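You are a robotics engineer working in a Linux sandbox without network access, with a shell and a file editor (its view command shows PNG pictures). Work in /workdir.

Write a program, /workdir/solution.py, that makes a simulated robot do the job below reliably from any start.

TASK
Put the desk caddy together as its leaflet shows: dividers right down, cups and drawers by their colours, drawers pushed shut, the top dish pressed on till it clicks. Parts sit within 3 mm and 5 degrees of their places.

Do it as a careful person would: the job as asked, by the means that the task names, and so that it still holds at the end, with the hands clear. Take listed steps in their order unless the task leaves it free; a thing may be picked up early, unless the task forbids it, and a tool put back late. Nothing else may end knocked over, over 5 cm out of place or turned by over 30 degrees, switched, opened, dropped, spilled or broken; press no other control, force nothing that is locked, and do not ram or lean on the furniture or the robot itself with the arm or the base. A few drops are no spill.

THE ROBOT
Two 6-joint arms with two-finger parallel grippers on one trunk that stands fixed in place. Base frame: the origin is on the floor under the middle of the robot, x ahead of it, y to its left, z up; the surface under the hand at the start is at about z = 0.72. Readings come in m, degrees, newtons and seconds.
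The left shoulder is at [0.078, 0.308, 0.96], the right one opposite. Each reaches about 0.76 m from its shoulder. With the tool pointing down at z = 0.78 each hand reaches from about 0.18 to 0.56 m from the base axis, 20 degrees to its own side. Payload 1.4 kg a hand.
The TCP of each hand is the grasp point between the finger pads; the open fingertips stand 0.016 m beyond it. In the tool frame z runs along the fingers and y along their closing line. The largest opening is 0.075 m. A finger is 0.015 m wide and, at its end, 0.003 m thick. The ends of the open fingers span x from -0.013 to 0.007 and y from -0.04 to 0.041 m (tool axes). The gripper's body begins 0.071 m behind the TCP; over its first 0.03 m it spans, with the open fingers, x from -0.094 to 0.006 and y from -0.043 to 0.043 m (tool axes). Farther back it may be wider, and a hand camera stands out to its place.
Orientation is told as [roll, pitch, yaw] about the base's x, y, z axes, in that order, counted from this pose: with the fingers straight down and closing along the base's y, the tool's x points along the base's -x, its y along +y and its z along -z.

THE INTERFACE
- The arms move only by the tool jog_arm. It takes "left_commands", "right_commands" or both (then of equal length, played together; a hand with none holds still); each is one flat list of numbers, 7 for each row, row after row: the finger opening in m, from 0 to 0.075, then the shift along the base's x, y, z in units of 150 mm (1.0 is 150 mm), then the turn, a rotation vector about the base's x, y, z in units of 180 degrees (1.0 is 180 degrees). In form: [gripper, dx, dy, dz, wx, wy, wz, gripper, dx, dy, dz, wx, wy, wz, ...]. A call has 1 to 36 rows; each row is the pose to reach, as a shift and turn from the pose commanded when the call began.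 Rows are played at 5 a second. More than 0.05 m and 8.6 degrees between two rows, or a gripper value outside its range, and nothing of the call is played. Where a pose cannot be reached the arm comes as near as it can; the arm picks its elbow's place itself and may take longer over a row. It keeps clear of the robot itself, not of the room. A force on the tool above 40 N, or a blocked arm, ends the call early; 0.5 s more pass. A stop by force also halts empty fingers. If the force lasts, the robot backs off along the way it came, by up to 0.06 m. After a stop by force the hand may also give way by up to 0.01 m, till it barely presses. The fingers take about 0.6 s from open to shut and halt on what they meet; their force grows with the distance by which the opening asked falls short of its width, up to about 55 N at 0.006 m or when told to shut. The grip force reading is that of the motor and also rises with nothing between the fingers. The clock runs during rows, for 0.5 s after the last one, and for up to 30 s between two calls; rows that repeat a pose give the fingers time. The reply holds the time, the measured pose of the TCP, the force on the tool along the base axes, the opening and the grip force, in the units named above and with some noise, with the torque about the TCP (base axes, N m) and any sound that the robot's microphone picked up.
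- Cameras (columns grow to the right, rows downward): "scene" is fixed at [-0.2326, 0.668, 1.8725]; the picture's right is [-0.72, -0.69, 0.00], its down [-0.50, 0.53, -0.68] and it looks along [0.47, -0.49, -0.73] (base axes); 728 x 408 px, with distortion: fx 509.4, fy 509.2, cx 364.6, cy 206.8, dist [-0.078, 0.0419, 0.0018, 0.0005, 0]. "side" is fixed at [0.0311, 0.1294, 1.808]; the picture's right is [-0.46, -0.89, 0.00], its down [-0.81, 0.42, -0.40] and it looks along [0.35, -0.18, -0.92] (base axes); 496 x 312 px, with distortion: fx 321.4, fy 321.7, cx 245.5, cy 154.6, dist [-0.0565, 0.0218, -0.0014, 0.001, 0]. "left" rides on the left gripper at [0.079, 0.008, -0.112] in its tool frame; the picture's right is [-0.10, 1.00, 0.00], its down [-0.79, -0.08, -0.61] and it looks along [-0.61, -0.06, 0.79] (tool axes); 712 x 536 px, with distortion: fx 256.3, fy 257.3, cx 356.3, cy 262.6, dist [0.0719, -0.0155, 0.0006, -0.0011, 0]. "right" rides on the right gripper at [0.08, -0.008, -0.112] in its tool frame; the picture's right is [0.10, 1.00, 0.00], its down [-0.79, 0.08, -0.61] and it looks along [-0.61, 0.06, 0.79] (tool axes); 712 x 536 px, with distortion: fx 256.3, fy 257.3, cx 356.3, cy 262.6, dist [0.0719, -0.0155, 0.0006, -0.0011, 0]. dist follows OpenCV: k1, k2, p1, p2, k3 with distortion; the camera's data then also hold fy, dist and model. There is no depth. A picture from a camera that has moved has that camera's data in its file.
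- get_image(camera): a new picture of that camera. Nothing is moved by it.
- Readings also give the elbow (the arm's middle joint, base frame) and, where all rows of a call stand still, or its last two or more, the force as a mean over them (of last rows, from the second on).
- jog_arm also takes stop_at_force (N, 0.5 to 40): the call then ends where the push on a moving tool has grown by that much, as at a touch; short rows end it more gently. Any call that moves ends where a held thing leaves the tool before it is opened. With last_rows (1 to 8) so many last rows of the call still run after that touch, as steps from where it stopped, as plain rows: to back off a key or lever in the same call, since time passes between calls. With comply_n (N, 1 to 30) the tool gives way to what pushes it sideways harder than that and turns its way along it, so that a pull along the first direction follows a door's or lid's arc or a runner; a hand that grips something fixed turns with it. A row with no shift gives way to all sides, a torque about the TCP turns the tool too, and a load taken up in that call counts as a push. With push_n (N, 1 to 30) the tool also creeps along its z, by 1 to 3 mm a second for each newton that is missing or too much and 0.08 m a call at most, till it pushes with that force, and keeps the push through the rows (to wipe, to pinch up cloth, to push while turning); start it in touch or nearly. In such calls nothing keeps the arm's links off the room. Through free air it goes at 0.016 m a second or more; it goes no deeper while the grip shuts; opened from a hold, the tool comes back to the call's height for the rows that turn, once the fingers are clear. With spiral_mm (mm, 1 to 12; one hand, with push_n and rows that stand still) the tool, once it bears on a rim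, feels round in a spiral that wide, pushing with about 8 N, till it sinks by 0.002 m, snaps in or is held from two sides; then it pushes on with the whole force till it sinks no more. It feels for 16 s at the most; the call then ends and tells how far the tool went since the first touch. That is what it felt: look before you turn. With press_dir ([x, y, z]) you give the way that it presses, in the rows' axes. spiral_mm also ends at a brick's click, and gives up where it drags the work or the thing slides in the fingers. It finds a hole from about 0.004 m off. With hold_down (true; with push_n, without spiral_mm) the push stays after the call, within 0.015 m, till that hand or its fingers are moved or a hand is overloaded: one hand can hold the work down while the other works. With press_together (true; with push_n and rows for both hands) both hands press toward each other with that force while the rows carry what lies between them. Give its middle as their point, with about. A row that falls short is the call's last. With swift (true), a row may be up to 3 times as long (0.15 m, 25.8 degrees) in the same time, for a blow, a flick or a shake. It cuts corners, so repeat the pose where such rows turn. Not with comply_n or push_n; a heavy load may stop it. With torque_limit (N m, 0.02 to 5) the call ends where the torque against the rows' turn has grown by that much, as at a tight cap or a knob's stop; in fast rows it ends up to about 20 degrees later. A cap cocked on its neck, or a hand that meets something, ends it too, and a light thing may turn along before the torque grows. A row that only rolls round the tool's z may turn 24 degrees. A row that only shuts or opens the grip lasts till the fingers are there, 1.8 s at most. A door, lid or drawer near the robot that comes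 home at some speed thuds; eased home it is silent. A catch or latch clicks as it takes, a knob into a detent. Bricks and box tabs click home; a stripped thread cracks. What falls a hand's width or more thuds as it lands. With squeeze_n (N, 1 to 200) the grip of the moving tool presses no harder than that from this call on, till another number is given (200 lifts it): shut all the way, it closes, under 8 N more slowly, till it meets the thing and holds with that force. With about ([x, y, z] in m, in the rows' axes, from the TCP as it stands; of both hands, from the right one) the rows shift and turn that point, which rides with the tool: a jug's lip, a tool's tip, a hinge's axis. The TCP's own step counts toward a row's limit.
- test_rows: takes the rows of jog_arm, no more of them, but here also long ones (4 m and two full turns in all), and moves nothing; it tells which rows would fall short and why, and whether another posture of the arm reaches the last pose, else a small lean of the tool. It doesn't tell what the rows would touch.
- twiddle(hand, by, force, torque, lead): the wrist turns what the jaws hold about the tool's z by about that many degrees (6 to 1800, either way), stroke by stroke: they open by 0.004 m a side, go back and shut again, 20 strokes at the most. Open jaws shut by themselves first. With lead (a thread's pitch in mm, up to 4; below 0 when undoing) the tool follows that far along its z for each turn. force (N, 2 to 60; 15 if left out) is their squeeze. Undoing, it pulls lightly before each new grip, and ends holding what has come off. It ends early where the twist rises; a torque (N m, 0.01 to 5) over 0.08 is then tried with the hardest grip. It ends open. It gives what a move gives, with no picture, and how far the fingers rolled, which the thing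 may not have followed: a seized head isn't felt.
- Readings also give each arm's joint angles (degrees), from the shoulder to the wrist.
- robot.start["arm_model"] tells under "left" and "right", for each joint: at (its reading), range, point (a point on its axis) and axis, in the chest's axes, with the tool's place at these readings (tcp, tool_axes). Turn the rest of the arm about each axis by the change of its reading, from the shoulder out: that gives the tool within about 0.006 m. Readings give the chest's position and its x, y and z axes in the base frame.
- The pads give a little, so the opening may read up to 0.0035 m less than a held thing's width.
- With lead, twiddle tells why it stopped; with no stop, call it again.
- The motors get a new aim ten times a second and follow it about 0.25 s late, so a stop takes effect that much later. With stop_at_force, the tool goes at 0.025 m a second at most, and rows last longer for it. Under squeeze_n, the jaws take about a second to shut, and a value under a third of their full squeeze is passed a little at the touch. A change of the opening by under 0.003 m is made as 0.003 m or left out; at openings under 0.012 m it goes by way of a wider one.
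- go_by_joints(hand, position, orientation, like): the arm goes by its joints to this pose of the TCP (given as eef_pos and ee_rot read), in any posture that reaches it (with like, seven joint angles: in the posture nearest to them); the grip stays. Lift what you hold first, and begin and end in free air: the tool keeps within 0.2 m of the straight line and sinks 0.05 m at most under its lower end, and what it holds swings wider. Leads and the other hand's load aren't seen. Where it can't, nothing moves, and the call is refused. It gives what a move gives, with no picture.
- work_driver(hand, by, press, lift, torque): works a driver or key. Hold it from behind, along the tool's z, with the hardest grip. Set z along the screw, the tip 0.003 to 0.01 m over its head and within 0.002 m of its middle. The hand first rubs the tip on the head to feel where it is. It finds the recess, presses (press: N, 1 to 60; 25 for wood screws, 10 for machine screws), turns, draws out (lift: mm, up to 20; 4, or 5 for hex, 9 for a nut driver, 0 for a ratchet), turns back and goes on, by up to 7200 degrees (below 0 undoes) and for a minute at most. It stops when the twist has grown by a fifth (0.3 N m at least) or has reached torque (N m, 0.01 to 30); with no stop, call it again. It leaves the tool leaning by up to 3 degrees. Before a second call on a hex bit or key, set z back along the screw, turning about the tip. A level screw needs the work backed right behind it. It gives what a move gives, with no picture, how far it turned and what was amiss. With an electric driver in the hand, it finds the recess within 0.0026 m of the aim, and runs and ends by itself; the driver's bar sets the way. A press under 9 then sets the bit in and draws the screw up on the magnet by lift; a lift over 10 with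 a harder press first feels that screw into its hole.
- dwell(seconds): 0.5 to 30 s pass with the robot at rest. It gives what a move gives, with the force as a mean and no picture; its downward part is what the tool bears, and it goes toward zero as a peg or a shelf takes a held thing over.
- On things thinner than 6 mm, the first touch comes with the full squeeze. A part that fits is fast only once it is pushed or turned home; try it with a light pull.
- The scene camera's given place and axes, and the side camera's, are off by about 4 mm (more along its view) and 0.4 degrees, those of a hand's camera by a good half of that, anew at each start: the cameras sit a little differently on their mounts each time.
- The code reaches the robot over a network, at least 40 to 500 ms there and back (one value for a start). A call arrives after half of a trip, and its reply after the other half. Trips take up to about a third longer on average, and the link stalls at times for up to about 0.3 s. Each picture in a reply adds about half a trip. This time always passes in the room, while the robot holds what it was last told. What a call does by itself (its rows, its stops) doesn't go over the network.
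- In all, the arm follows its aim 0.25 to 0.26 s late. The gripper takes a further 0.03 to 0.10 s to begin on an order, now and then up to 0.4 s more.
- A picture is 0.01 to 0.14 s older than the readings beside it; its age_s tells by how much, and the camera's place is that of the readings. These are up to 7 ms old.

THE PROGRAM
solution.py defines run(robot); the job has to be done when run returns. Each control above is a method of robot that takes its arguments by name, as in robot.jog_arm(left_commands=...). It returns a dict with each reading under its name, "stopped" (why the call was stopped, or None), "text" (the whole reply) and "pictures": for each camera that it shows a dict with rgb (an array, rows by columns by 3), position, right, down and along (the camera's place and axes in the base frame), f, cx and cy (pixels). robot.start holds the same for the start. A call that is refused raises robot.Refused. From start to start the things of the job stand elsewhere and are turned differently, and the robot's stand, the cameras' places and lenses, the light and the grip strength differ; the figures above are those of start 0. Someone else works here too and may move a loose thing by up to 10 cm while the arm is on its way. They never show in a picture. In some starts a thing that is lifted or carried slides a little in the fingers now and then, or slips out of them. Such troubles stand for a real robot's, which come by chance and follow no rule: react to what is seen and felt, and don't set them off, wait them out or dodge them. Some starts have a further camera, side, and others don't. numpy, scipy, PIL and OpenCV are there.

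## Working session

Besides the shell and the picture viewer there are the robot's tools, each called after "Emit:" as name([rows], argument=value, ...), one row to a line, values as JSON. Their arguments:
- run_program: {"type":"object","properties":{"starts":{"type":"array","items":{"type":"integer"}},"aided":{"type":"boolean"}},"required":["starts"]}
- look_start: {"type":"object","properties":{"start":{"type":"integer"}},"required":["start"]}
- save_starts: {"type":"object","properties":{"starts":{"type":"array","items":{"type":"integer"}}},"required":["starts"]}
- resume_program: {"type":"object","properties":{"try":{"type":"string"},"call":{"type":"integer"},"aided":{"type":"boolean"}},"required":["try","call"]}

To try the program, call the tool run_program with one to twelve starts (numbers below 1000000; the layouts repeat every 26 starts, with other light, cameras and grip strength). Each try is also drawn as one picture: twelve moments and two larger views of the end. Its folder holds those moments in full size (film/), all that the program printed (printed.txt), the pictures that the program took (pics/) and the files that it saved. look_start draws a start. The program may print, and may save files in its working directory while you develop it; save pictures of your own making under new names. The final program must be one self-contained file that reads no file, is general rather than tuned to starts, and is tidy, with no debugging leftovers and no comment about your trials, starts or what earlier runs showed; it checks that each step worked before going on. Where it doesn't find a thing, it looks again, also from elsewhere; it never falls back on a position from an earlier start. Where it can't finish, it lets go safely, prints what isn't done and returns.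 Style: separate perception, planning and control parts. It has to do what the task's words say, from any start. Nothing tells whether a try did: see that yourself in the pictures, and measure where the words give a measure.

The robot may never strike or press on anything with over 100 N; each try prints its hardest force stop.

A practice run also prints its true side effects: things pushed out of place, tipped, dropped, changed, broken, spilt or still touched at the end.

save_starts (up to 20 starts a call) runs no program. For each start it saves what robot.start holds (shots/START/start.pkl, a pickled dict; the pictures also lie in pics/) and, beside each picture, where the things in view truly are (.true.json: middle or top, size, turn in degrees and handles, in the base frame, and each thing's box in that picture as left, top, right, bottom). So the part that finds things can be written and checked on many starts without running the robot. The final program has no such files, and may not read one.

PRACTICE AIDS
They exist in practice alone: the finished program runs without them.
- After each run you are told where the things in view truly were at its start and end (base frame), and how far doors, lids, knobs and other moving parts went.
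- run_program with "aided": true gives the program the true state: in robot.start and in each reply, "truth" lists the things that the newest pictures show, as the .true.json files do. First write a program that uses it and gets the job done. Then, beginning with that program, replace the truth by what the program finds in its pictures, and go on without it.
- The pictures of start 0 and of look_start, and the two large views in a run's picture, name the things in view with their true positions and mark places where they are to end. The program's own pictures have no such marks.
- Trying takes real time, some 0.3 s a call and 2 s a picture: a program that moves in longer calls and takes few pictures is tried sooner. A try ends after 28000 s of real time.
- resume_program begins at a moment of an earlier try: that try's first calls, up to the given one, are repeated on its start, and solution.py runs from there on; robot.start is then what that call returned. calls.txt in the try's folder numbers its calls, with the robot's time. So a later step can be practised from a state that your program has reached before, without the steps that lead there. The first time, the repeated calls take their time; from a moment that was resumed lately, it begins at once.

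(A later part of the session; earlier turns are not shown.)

```bash
cd /workdir; cat src/2_product.py src/3_perception.py
```

```text
# ======================================================================== the product
# Each thing has its origin in the middle of its underside, x to the right and y to the rear.

DESK_COLOUR = (1.0, 1.0, 1.0)
COLOURS = {'cream': (2.8, 2.7, 2.36), 'teal': (0.65, 1.0, 1.0), 'steel': (1.45, 1.6, 1.68),
           'grey': (1.68, 1.82, 1.88), 'blue': (0.6, 1.0, 1.6), 'pink': (1.55, 0.98, 1.08),
           'red': (1.55, 0.57, 0.51), 'yellow': (2.3, 1.8, 0.6), 'green': (0.81, 1.52, 0.96),
           'black': (0.92, 0.92, 0.9)}
FLOOR = 4.0
TOWER_X, BAY_X = -90.0, 28.5


def body_solids():
    solids = [box(-120, 120, -60, 60, 0, 4), box(-120, -117, -60, 60, 4, 100), box(-63, -60, -60, 60, 4, 100),
              box(-117, -63, 57, 60, 4, 100), box(-117, -63, -60, -57, 94, 100),
              box(-60, 117, -60, -57, 4, 42), box(-60, 117, 57, 60, 4, 78),
              prism([(-60, 4), (60, 4), (60, 78), (-60, 42)], 0, 117, 120)]
    solids += [box(-117, -63, -60, 57, z, z + 3) for z in (31, 61, 91)]
    for (y, height), x, side in itertools.product(((-19, 44), (19, 60)), (-60, 113), (-1, 1)):
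        solids.append(box(x, x + 4, y + 1.9 * side, y + 5 * side, 4, height))
    return solids


def long_divider_solids(height, slot_floor):
    solids = [box(-88, 88, -1.5, 1.5, 0, slot_floor),
              prism([(-27.5, slot_floor), (27.5, slot_floor), (27.5, height - 2), (25.5, height),
                     (-25.5, height), (-27.5, height - 2)], 1, -1.5, 1.5)]
    for s in (-1, 1):
        solids.append(prism([(88 * s, slot_floor), (31.5 * s, slot_floor), (31.5 * s, height - 2),
                             (33.5 * s, height), (88 * s, height)], 1, -1.5, 1.5))
    return solids


def cross_divider_solids():
    ys, feet = (-56.5, -21, -17, 17, 21, 56.5), (0, 27, 0, 36, 0)
    tops = [59 + y * 34 / 113 for y in ys]
    return [prism([(ys[i], z), (ys[i + 1], z), (ys[i + 1], tops[i + 1]), (ys[i], tops[i])], 0, -1.5, 1.5)
            for i, z in enumerate(feet)]


def ring(width, depth, inset, corner):
    """The outline of a rectangle whose corners are cut off."""
    a, b, c = width / 2 - inset, depth / 2 - inset, max(corner - 0.6 * inset, 0.3)
    return [(c - a, -b), (a - c, -b), (a, c - b), (a, b - c), (a - c, b), (c - a, b), (-a, b - c), (-a, c - b)]


def tub_solids(width, depth, height, wall, corner, floor, draft):
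    """An open box with rounded corners, whose sides draw in by a draft toward the bottom."""
    def level(z, inset):
        return np.insert(ring(width, depth, inset + draft * (1 - z / height), corner + 0.6 * draft * (1 - z / height)),
                         2, z, axis=1)
    walls = [np.vstack([np.vstack([level(z, 0)[[i - 1, i]], level(z, wall)[[i, i - 1]]]) for z in (floor, height)])
             for i in range(8)]
    return [np.vstack([level(0, 0), level(floor, 0)])] + walls


def drawer_solids():
    nose = np.vstack([box(-26.5, 26.5, 51, 51, 0, 25.7)[[0, 1, 5, 4]], box(-25.2, 25.2, 57, 57, 1.3, 24.4)[[0, 1, 5, 4]]])
    return [box(-26.5, 26.5, -59, 51, 0, 3), box(-26.5, -23.5, -59, 51, 3, 25.7), box(23.5, 26.5, -59, 51, 3, 25.7),
            box(-23.5, 23.5, -59, -56, 3, 25.7), box(-9, 9, -71, -59, 8, 18), nose]


def holder_solids():
    solids = []
    for side in (-1, 1):
        solids += [box(-15, 15, y + 2 * side, y + 6.7 * side, 4, 18) for y in (80, 130)]
        solids += [box(x + 2 * side, x + 6.7 * side, -27, 3, 4, 18) for x in (-35, 35)]
    return solids


def finger_corners(side):
    """A finger and a small margin, in tool axes, with its pad at y = 0."""
    sections = ((17.5, -5, 5), (0, -20, 9), (-20, -40, 16), (-40, -63, 25), (-62, -88, 30))
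    return np.array([(x, y * side, z) for z, far, thick in sections for x in (far, 9) for y in (-1, thick)], float)


class Kit:
    """The caddy's parts, where they are packed, and where the leaflet puts them."""

    def __init__(self):
        tray = tub_solids(200, 330, 10.7, 2.5, 7, FLOOR, 0)
        self.body = Thing('body', Shape(body_solids()), COLOURS['cream'])
        self.dividers_tray = Thing('dividers tray', Shape(tray + holder_solids()), COLOURS['teal'])
        self.drawers_tray = Thing('drawers tray', Shape(tray), COLOURS['teal'])
        cross = Shape(cross_divider_solids())
        drawer = Shape(drawer_solids())
        right, left = self.dividers_tray, self.drawers_tray
        leaflet = (
            ('low long divider', Shape(long_divider_solids(54, 26)), 'steel', right, (0, 80), (BAY_X, -19, FLOOR)),
            ('tall long divider', Shape(long_divider_solids(70, 34)), 'steel', right, (0, 130), (BAY_X, 19, FLOOR)),
            ('left cross divider', cross, 'steel', right, (-35, -12), (BAY_X - 29.5, 0, FLOOR)),
            ('right cross divider', cross, 'steel', right, (35, -12), (BAY_X + 29.5, 0, FLOOR)),
            ('blue cup', Shape(tub_solids(54, 34, 98, 2, 2.6, 2, 1.7)), 'blue', right, (-45, -122), (BAY_X, 38.7, FLOOR)),
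            ('pink cup', Shape(tub_solids(54, 34, 74, 2, 2.6, 2, 1.7)), 'pink', right, (45, -122), (BAY_X, -38.7, FLOOR)),
            ('red drawer', drawer, 'red', left, (-43, -69.5), (TOWER_X, 0, 4)),
            ('yellow drawer', drawer, 'yellow', left, (43, -69.5), (TOWER_X, 0, 34)),
            ('green drawer', drawer, 'green', left, (-43, 85.5), (TOWER_X, 0, 64)),
            ('top dish', Shape(tub_solids(53, 113, 22, 2, 2.3, 2, 2)), 'grey', left, (43, 82), (TOWER_X, 0, 94)))
        self.parts = [Thing(name, shape, COLOURS[colour], tray, at(*packed, FLOOR))
                      for name, shape, colour, tray, packed, _ in leaflet]
        self.seats = {row[0]: at(*row[-1]) for row in leaflet}


# ======================================================================== perception
# Things are found by their colour and then measured by fitting their model's edges to the pictures.

RANDOM = np.random.default_rng(0)
MOSTLY_HUE = np.eye(3) - 0.87 / 3


def doubt(shift, turn, pivot=np.eye(4)):
    """The covariance of a pose, from standard deviations (mm, degrees) along and about the axes of a pivot."""
    spread = np.r_[np.broadcast_to(shift, 3), np.radians(np.broadcast_to(turn, 3))] + 1e-5
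    axes = pivot[:3, :3]
    root = np.block([[axes, np.cross(pivot[:3, 3], axes.T).T], [np.zeros((3, 3)), axes]]) * spread
    return root @ root.T


def flat_doubt(shift, turn):
    """The doubt about a thing that stands on something level."""
    return doubt((shift, shift, 0), (0, 0, turn))


def camera_pose(picture):
    axes = np.array([picture['right'], picture['down'], picture['along']], float).T
    return frame(Rotation.from_matrix(axes).as_matrix(), np.array(picture['position']) * 1000)


class View:
    """A picture, the camera that took it, and the things that may stand in it."""

    def __init__(self, picture, owner, things):
        self.owner, self.things = owner, things
        self.image = cv2.GaussianBlur(picture['rgb'].astype(np.float32), (0, 0), 0.7)
        self.size = np.array(self.image.shape[1::-1])
        self.focal = np.array([picture['f'], picture.get('fy', picture['f'])])
        self.centre = np.array([picture['cx'], picture['cy']]) - 0.5
        self.distortion = picture.get('dist', np.zeros(5))

    def project(self, points):
        local = apply(inv(self.owner.camera), points)
        x, y = np.moveaxis(local[..., :2] / np.maximum(local[..., 2:], 1.0), -1, 0).clip(-2, 2)
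        k1, k2, p1, p2, k3 = self.distortion
        r2 = np.minimum(x * x + y * y, 4)
        gain = 1 + r2 * (k1 + r2 * (k2 + r2 * k3))
        bent = np.stack([x * gain + 2 * p1 * x * y + p2 * (r2 + 2 * x * x),
                         y * gain + 2 * p2 * x * y + p1 * (r2 + 2 * y * y)], -1)
        return np.where(local[..., 2:] > 15, self.centre + self.focal * bent, -1e4)

    def inside(self, pixels, margin=0):
        return ((pixels >= margin) & (pixels <= self.size - 1 - margin)).all(-1)

    def trace(self, rays):
        """For each ray from the camera: the depth, the thing met (-1 the desk, -2 unknown) and its normal."""
        origin = self.owner.camera[:3, 3]
        depth = (DESK - 0.5 - origin[2]) / np.minimum(rays[:, 2], -1e-6)
        ahead = origin[0] + depth * rays[:, 0]
        met, normals = np.where((ahead > 250) & (ahead < 740), -1, -2), np.tile([0.0, 0, 1], (len(rays), 1))
        for k, thing in enumerate(self.things):
            pose = thing.pose
            reach, normal = thing.shape.cast(apply(inv(pose), origin), rays @ pose[:3, :3])
            nearer = reach < depth
            depth[nearer], met[nearer], normals[nearer] = reach[nearer], k, normal[nearer] @ pose[:3, :3].T
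        return depth, met, normals

    def likeness(self, colour):
        """How well each pixel fits a colour, taking the grey desk and gripper as the reference."""
        grid = np.mgrid[-1.1:1.1:40j, -0.9:0.9:30j].reshape(2, -1).T
        rays = unit(np.c_[grid, np.ones(len(grid))]) @ self.owner.camera[:3, :3].T
        met = self.trace(rays)[1]
        pixels = self.project(self.owner.camera[:3, 3] + 100 * rays)
        grey = np.array([t.name == 'hand' for t in self.things] + [False, True])[met] & self.inside(pixels)
        reference = np.median(self.image[tuple(pixels[grey].astype(int).T[::-1])], axis=0)
        error = np.log((cv2.GaussianBlur(self.image, (0, 0), 1.0) + 2) / (reference + 2) / colour)
        hue = np.log(colour) - np.log(colour).mean()
        bright = error.mean(2)
        along = error @ unit(hue)
        aside = error @ np.cross(unit(hue), unit(np.ones(3)))
        return np.exp(-0.5 * ((bright / 0.55) ** 2 + (along / (0.05 + 0.4 * norm(hue))) ** 2
                              + (aside / (0.05 + 0.15 * norm(hue))) ** 2))


class Outline:
    """The edges of some things that a view should show, and the contrast expected across each."""

    def __init__(self, view, things, gap=3.0):
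        self.view, self.things = view, things
        origin = view.owner.camera[:3, 3]
        points = np.vstack([apply(t.pose, t.shape.points) for t in things])
        ways = np.vstack([t.shape.ways @ t.pose[:3, :3].T for t in things])
        ranks = np.concatenate([t.shape.ranks for t in things])
        whose = np.repeat(np.arange(len(things)), [len(t.shape.ranks) for t in things])
        pixels = view.project(points)
        along = view.project(points + ways) - pixels
        stride = 2 ** np.ceil(np.log2(np.maximum(gap / (Shape.SPACING * norm(along, axis=1) + 0.05), 1)))
        keep = np.flatnonzero(view.inside(pixels, 5) & (ranks % stride == 0))
        keep = keep[view.trace(unit(points[keep] - origin))[0] > norm(points[keep] - origin, axis=1) - 0.4]
        points, ways, pixels, whose = points[keep], ways[keep], pixels[keep], whose[keep]
        across = unit(along[keep])[:, ::-1] * [-1, 1]
        slopes = np.stack([((view.project(points + 0.1 * e) - pixels) * across).sum(1) * 10 for e in np.eye(3)], 1)
        aside = unit(np.cross(ways, points - origin))
        aside *= 0.6 / ((slopes * aside).sum(1, keepdims=True) + 1e-9)
        contrast, worth = self._expect(np.array([view.things.index(t) for t in things])[whose], unit(points - origin),
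                                       view.trace(unit(points - aside - origin)),
                                       view.trace(unit(points + aside - origin)))
        keep = worth > 0
        self.points, self.pixels, self.across, self.whose = points[keep], pixels[keep], across[keep], whose[keep]
        self.slopes, self.contrast, self.worth = slopes[keep], contrast[keep], worth[keep]

    def __len__(self):
        return len(self.points)

    def _expect(self, own, rays, before, after):
        """The step in log colour across each edge (zero where its sign is unknown) and how much the edge counts."""
        things = self.view.things
        colours = np.log([t.colour for t in things] + [DESK_COLOUR] * 2)
        hands = np.array([t.name == 'hand' for t in things] + [False] * 2)
        (depth_a, met_a, normal_a), (depth_b, met_b, normal_b) = before, after
        jump = np.abs(depth_b - depth_a) > 5
        front = np.where(jump, np.sign(depth_a - depth_b), 0)
        shading = 0.25 * (normal_b - normal_a)[:, 2] + 0.15 * front * np.where(front > 0, normal_b.T, normal_a.T)[2]
        contrast = colours[met_b] - colours[met_a] + shading[:, None]
        strong = norm(contrast, axis=1)
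        grazing = (met_a == own) & ((normal_a * rays).sum(1) > -0.2) | (met_b == own) & ((normal_b * rays).sum(1) > -0.2)
        unsure = (met_a == -2) | (met_b == -2) | (strong < 0.2) | (grazing & (met_a == met_b))
        worth = np.where(unsure | grazing, 0.35, np.clip(0.4 + 0.6 * strong, 0, 1))
        rounded = (met_a == met_b) & ~jump & ((normal_a * normal_b).sum(1) > 0.5)
        worth[((met_a != own) & (met_b != own)) | hands[met_a] | hands[met_b] | rounded] = 0
        return np.where(unsure[:, None], 0, contrast), worth

    def jacobian(self, nodes):
        """How far each edge moves across itself, in pixels, as each node is nudged in its own axes."""
        blocks = []
        for node in nodes:
            sign = np.array([[int(t.moves_with(node)) - int(node is self.view.owner)] for t in self.things])
            pose, slopes = node.pose, self.slopes * sign[self.whose]
            blocks += [slopes @ pose[:3, :3], np.cross(self.points - pose[:3, 3], slopes) @ pose[:3, :3]]
        return np.hstack(blocks)

    def find_steps(self, centres, reach, most):
        """The places (pixels across each edge) and strengths of the fitting colour steps in the picture."""
        places = centres[:, None] + np.arange(-reach - 1, reach + 1.01, 0.5)
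        pixels = self.pixels[:, None] + places[..., None] * self.across[:, None]
        along = (self.across[:, ::-1] * [1.5, -1.5])[:, None]
        profile = sum(cv2.remap(self.view.image, (pixels + k * along).astype(np.float32), None, cv2.INTER_CUBIC,
                                borderMode=cv2.BORDER_REPLICATE) for k in (-1, 0, 1)) / 3
        slope = profile[:, 2:] - profile[:, :-2]
        steep = norm(slope, axis=2)
        before, here, after = steep[:, :-2], steep[:, 1:-1], steep[:, 2:]
        places = places[:, 2:-2] + 0.25 * (before - after) / np.minimum(before - 2 * here + after, -1e-6)
        relative = slope[:, 1:-1] / (np.maximum(profile[:, 2:-2], 0) + 12)
        height = norm(relative, axis=2)
        expected = norm(self.contrast, axis=1, keepdims=True)
        agree = (unit(relative @ MOSTLY_HUE) * unit(self.contrast @ MOSTLY_HUE)[:, None]).sum(2)
        agree = np.where(expected > 0, agree.clip(0), 1)
        strength = agree * height ** 2 / (height ** 2 + (0.025 + 0.04 * expected) ** 2)
        strength *= (here >= before) & (here > after) & self.view.inside(pixels[:, 2:-2], 2)
        best = np.argsort(-strength, axis=1)[:, :most]
        return np.take_along_axis(places, best, 1), np.take_along_axis(strength, best, 1)


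def attract(places, strengths, offsets, width):
    """For edges lying at these offsets: how sure each is to be on a step, and how far off that step is."""
    gaps = places - offsets[..., None]
    likeness = strengths * np.exp(-0.5 * (gaps / width) ** 2)
    total = likeness.sum(-1)
    return total / (total + 0.25), (likeness * gaps).sum(-1) / (total + 1e-9), likeness.max(-1)


def best_offsets(worth, centres, basis, places, strengths):
    """Searches the shifts centres + basis @ z, z about normal, for the one that puts most edges on steps."""
    some = np.arange(len(worth))[::max(1, len(worth) // 130)]
    centres_all, basis_all = centres, basis
    centres, basis, places, strengths = centres[some], basis[some], places[some], strengths[some]
    worth = worth[some] / worth[some].sum()

    def merit(z, width):
        return attract(places, strengths, centres + z @ basis.T, width)[2] @ worth - 0.004 * (z * z).sum(1)

    spread = np.sqrt((basis ** 2).sum(1).mean())
    width = np.clip(0.3 * spread, 1.2, 6)
    z = RANDOM.normal(size=(int(np.clip(200 * spread, 100, 2000)), basis.shape[1])) * 1.3
    z[0] = 0
    z = z[np.r_[0, np.argsort(-merit(z, width))[:30]]]
    for width in np.geomspace(width, 0.9, 12):
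        sure, gaps, _ = attract(places, strengths, centres + z @ basis.T, width)
        weighted = (sure * worth * 40 / width ** 2)[..., None] * basis
        pull = (weighted * gaps[..., None]).sum(1) - z
        z += np.linalg.solve(weighted.transpose(0, 2, 1) @ basis + np.eye(basis.shape[1]), pull[..., None])[..., 0]
    return centres_all + basis_all @ z[merit(z, 1.0).argmax()]


def match(outlines, centres, basis=None):
    """Matches outlines to their pictures, within the shifts of a basis if there is one.

    Gives, for each edge, how sure the match is, its offset in pixels and how well it fits."""
    reach = 3 if basis is None else int(np.clip(3 * np.percentile(norm(basis, axis=1), 80) + 3, 4, 45))
    pieces = np.split(centres, np.cumsum([len(o) for o in outlines]))
    places, strengths = map(np.vstack, zip(*(o.find_steps(c, reach, 3 + reach // 6) for o, c in zip(outlines, pieces))))
    if basis is not None:
        centres = best_offsets(np.concatenate([o.worth for o in outlines]), centres, basis, places, strengths)
    sure, gaps, likeness = attract(places, strengths, centres, 1.0)
    return sure, centres + gaps, likeness


@dataclass
class Fit:
    """For each thing, the share of its edges that were found and how many were looked for."""
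    support: dict
    amount: dict
    information: np.ndarray

    def saw(self, thing, least=0.4):
        return self.support.get(thing, 0) >= least

    def overall(self, things):
        amounts = [self.amount.get(t, 0) for t in things]
        return np.dot(amounts, [self.support.get(t, 0) for t in things]) / (sum(amounts) + 20)


def fit_edges(stages, doubts, rounds=4):
    """Corrects the poses of doubtful things and hands so that the things' edges lie on the pictures' edges.

    A stage is some things and the views they are matched in, within the doubt that earlier stages have left."""
    nodes = list(doubts)
    prior, moved = block_diag(*(inv(doubts[n]) for n in nodes)), np.zeros(6 * len(nodes))
    for round_number in range(rounds):
        searching = round_number < rounds - 2
        normal, pull = prior.copy(), -prior @ moved
        found, amount = Counter(), Counter()
        for things, views in stages:
            outlines = [o for o in (Outline(v, things, 5.0 if searching else 3.0) for v in views) if o.worth.sum() > 5]
            if not outlines:
                continue
            jacobian = np.vstack([o.jacobian(nodes) for o in outlines])
            centres, basis = np.zeros(len(jacobian)), None
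            if searching:
                room = np.linalg.cholesky(inv(prior + 0.05 * (normal - prior)))
                u, s, _ = np.linalg.svd(jacobian @ room, full_matrices=False)
                basis = (u * s)[:, :9]
                if round_number:
                    basis *= min(1.0, 3.0 / np.sqrt((basis ** 2).sum(1).mean() + 1e-9))
                else:
                    centres = jacobian @ np.linalg.solve(normal, pull)
            sure, offsets, likeness = match(outlines, centres, basis)
            for outline, (k, thing) in itertools.product(outlines, enumerate(things)):
                worth = np.concatenate([o.worth * (o.whose == k) * (o is outline) for o in outlines])
                found[thing] += likeness @ worth
                amount[thing] += worth.sum()
                if likeness @ worth > 0.3 * worth.sum() + 0.5:
                    weights = sure * worth / (0.25 + sure @ worth / 120)
                    normal += jacobian.T @ (weights[:, None] * jacobian)
                    pull += jacobian.T @ (weights * offsets)
        step = np.linalg.solve(normal, pull)
        moved += step
        for node, nudge in zip(nodes, step.reshape(-1, 6)):
            node.local = node.local @ twist(nudge)
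    return Fit({t: found[t] / (amount[t] + 2) for t in found}, amount, normal)


def colour_guesses(view, group, rest, reach, turn, count):
    """The best places, by colour alone, for a group whose first thing rests like `rest`, within a reach and a turn."""
    probes = []
    for thing in group:
        shape = thing.shape
        points = shape.points[RANDOM.integers(len(shape.points), size=30 + 90 // len(group))] - shape.middle
        half = (shape.high - shape.low) / 2
        inner = points * RANDOM.uniform(0.2, 0.8, (len(points), 1)) ** 0.33
        outer = points * (1 + (5 + 0.06 * half.max()) / half)
        pose = rest @ inv(group[0].pose) @ thing.pose
        probes.append((cv2.GaussianBlur(view.likeness(thing.colour), (0, 0), 2.0),
                       apply(pose, shape.middle + np.array([inner, outer])) - rest[:3, 3]))
    size = (group[0].shape.high - group[0].shape.low).max()
    steps = np.arange(-reach, reach + 1, 3 + size / 60)
    shifts = np.array([(x, y, 0) for x in steps for y in steps]) + rest[:3, 3]
    yaws = np.arange(-turn, turn + 1, np.clip(1200 / size, 4, 10))
    scores = np.zeros((len(yaws), len(shifts)))
    for (i, yaw), (likeness, points) in itertools.product(enumerate(yaws), probes):
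        pixels = view.project(shifts[:, None, None] + apply(at(yaw=yaw), points))
        column, row = np.moveaxis(pixels.round().clip(0, view.size - 1).astype(int), -1, 0)
        seen = view.inside(pixels)
        means = (likeness[row, column] * seen).sum(2) / (seen.sum(2) + 0.3 * points.shape[1])
        scores[i] += means[:, 0] - 0.8 * means[:, 1]
    guesses = []
    for _ in range(count):
        i, j = np.unravel_index(scores.argmax(), scores.shape)
        guesses.append(frame(at(yaw=yaws[i])[:3, :3] @ rest[:3, :3], shifts[j]))
        scores[np.ix_(np.abs(yaws - yaws[i]) < 11, norm(shifts - shifts[j], axis=1) < 8 + size / 20)] = -9
    return guesses


def search(view, group, rests, reach, turn, doubts, count=4):
    """Looks widely for the first thing of a group, and leaves it at the best place if it was found."""
    thing = group[0]
    before = {node: node.local for node in [thing, *doubts]}
    best, best_score = before, 0.38
    thing.put(at(z=-1000), thing.parent)
    for guess in [g for rest in rests for g in colour_guesses(view, group, rest, reach, turn, count)]:
        thing.put(guess, thing.parent)
        upright = np.abs(guess[2, :3])
        score = fit_edges([(group, [view])], {thing: doubt(7 * (1 - upright), 5 * upright), **doubts}, 5).overall(group)
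        if score > best_score:
            best, best_score = {node: node.local for node in before}, score
        for node, local in before.items():
            node.local = local
    for node, local in best.items():
        node.local = local
    return best is not before


@dataclass
class Sighting:
    """Where a hand's camera stood relative to a thing, at some joint readings."""
    arm: object
    joints: np.ndarray
    thing: Thing
    camera: np.ndarray
    whitener: np.ndarray


def calibrate(arms, sightings):
    """Finds each arm's joint zero errors and camera mount, and the places of the sighted things."""
    things = list(dict.fromkeys(s.thing for s in sightings))
    spread = np.r_[np.radians([0.8, 1.3, 1.5, 2.0, 2.0, 2.5]), 1.5, 1.5, 3.0, np.radians([0.25] * 3)]

    def unpack(x):
        errors = x[:12 * len(arms)].reshape(-1, 12) * spread
        places = x[12 * len(arms):].reshape(-1, 3)
        return ({arm: (e[:6], arm.told_mount @ twist(e[6:])) for arm, e in zip(arms, errors)},
                {t: at(px, py, DESK, yaw=yaw) for t, (px, py, yaw) in zip(things, places)})

    def residuals(x):
        models, places = unpack(x)
        out = [x[:12 * len(arms)]]
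        for s in sightings:
            offsets, mount = models[s.arm]
            miss = s.whitener @ untwist(mount @ inv(places[s.thing] @ s.camera) @ s.arm.forward(s.joints + offsets))
            out.append(miss / (1 + miss @ miss / 25) ** 0.25)
        return np.concatenate(out)

    start = np.concatenate([np.zeros(12 * len(arms))] + [[*t.pose[:2, 3], yaw_of(t.pose)] for t in things])
    models, places = unpack(least_squares(residuals, start, x_scale='jac', max_nfev=25).x)
    for arm, (offsets, mount) in models.items():
        arm.offsets, arm.mount, arm.local = offsets, mount, np.eye(4)
    for thing, pose in places.items():
        thing.local = pose


class Scene:
    """What the robot knows of the things on the desk, and its ways to learn more."""

    def __init__(self, kit, arms):
        self.kit, self.arms = kit, arms
        self.known, self.sightings = [], []

    def view(self, arm):
        return View(arm.picture(), arm, self.known + [t for a in self.arms for t in (*a.fingers, a.palm)])

    def group(self, base):
        """A tray with what is still packed on it, or the body."""
        return [base] + [p for p in self.kit.parts if p.parent is base and base is not self.kit.body]

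    def discover(self, arm, base, x, y):
        """Searches a picture for the body or a tray in a wide region round (x, y)."""
        group = self.group(base)
        self.known += [t for t in [base] + self.kit.parts if t.moves_with(base) and t not in self.known]
        found = search(self.view(arm), group, [at(x, y, DESK, yaw=-90)], 150, 48, {arm: doubt(5, 2)})
        dev_say('  discover', base.name, found, dev_pose(base.pose))  #dev
        return found

    def seek(self, arm, part, x, y):
        """Searches a picture for a loose part in a wide region round (x, y)."""
        found = search(self.view(arm), [part], [at(x, y, DESK + FLOOR)], 140, 180, {arm: doubt(2, 0.5)})
        if found:
            part.put(part.pose, None)
        dev_say('  seek', part.name, found, dev_pose(part.pose))  #dev
        return found

    def sight(self, arm, base):
        """Takes a picture of the body or a tray to calibrate the arm by."""
        view, group = self.view(arm), self.group(base)
        fit = [fit_edges([(group, [view])], {arm: doubt(8, turn)}) for turn in (3, 1.5)][-1]
        dev_fit('sight', [view], fit)  #dev
        if fit.overall(group) < 0.45:
            return False
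        whitener = np.linalg.cholesky(inv(inv(fit.information) + doubt(0.9, 0.2))).T
        self.sightings.append(Sighting(arm, arm.joints, base, inv(base.pose) @ arm.camera, whitener))
        calibrate(self.arms, self.sightings)
        return True

    def forget(self, base):
        """Ties the sightings so far to the place where a thing stood, as it may have been moved since."""
        former = Thing(base.name, base.shape, base.colour, local=base.pose)
        for sighting in self.sightings:
            if sighting.thing is base:
                sighting.thing = former

    def look(self, arms, base, part=None, part_doubts=(None,), base_doubt=flat_doubt(3, 1.5)):
        """Measures the hands, the body or a tray, and a part against each other.

        Each further doubt about the part is tried only while the fit is poor."""
        views = [self.view(arm) for arm in arms]
        doubts = {base: base_doubt, **{arm: doubt(2.5, 0.5) for arm in arms}}
        stages = [([t for t in self.group(base) if t is not part], [view]) for view in views]
        stages += [([part], views)] if part else []
        before = {node: node.local for node in [*doubts, part or base]}
        results = []
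        for rank, part_doubt in enumerate(part_doubts):
            if not rank: dev_before(views, stages, {**doubts, part or base: part_doubt if part else base_doubt})  #dev
            fit = fit_edges(stages, {**doubts, part: part_doubt} if part else doubts)
            results.append((fit.support.get(part or base, 0) - 0.03 * rank, fit, {n: n.local for n in before}))
            for node, local in before.items():
                node.local = local
            if fit.saw(part or base, 0.5):
                break
        _, fit, found = max(results, key=lambda result: result[0])
        for node in before if fit.saw(part or base, 0.25) else ():
            node.local = found[node]
        dev_fit('look', views, fit, part)  #dev
        return fit
```

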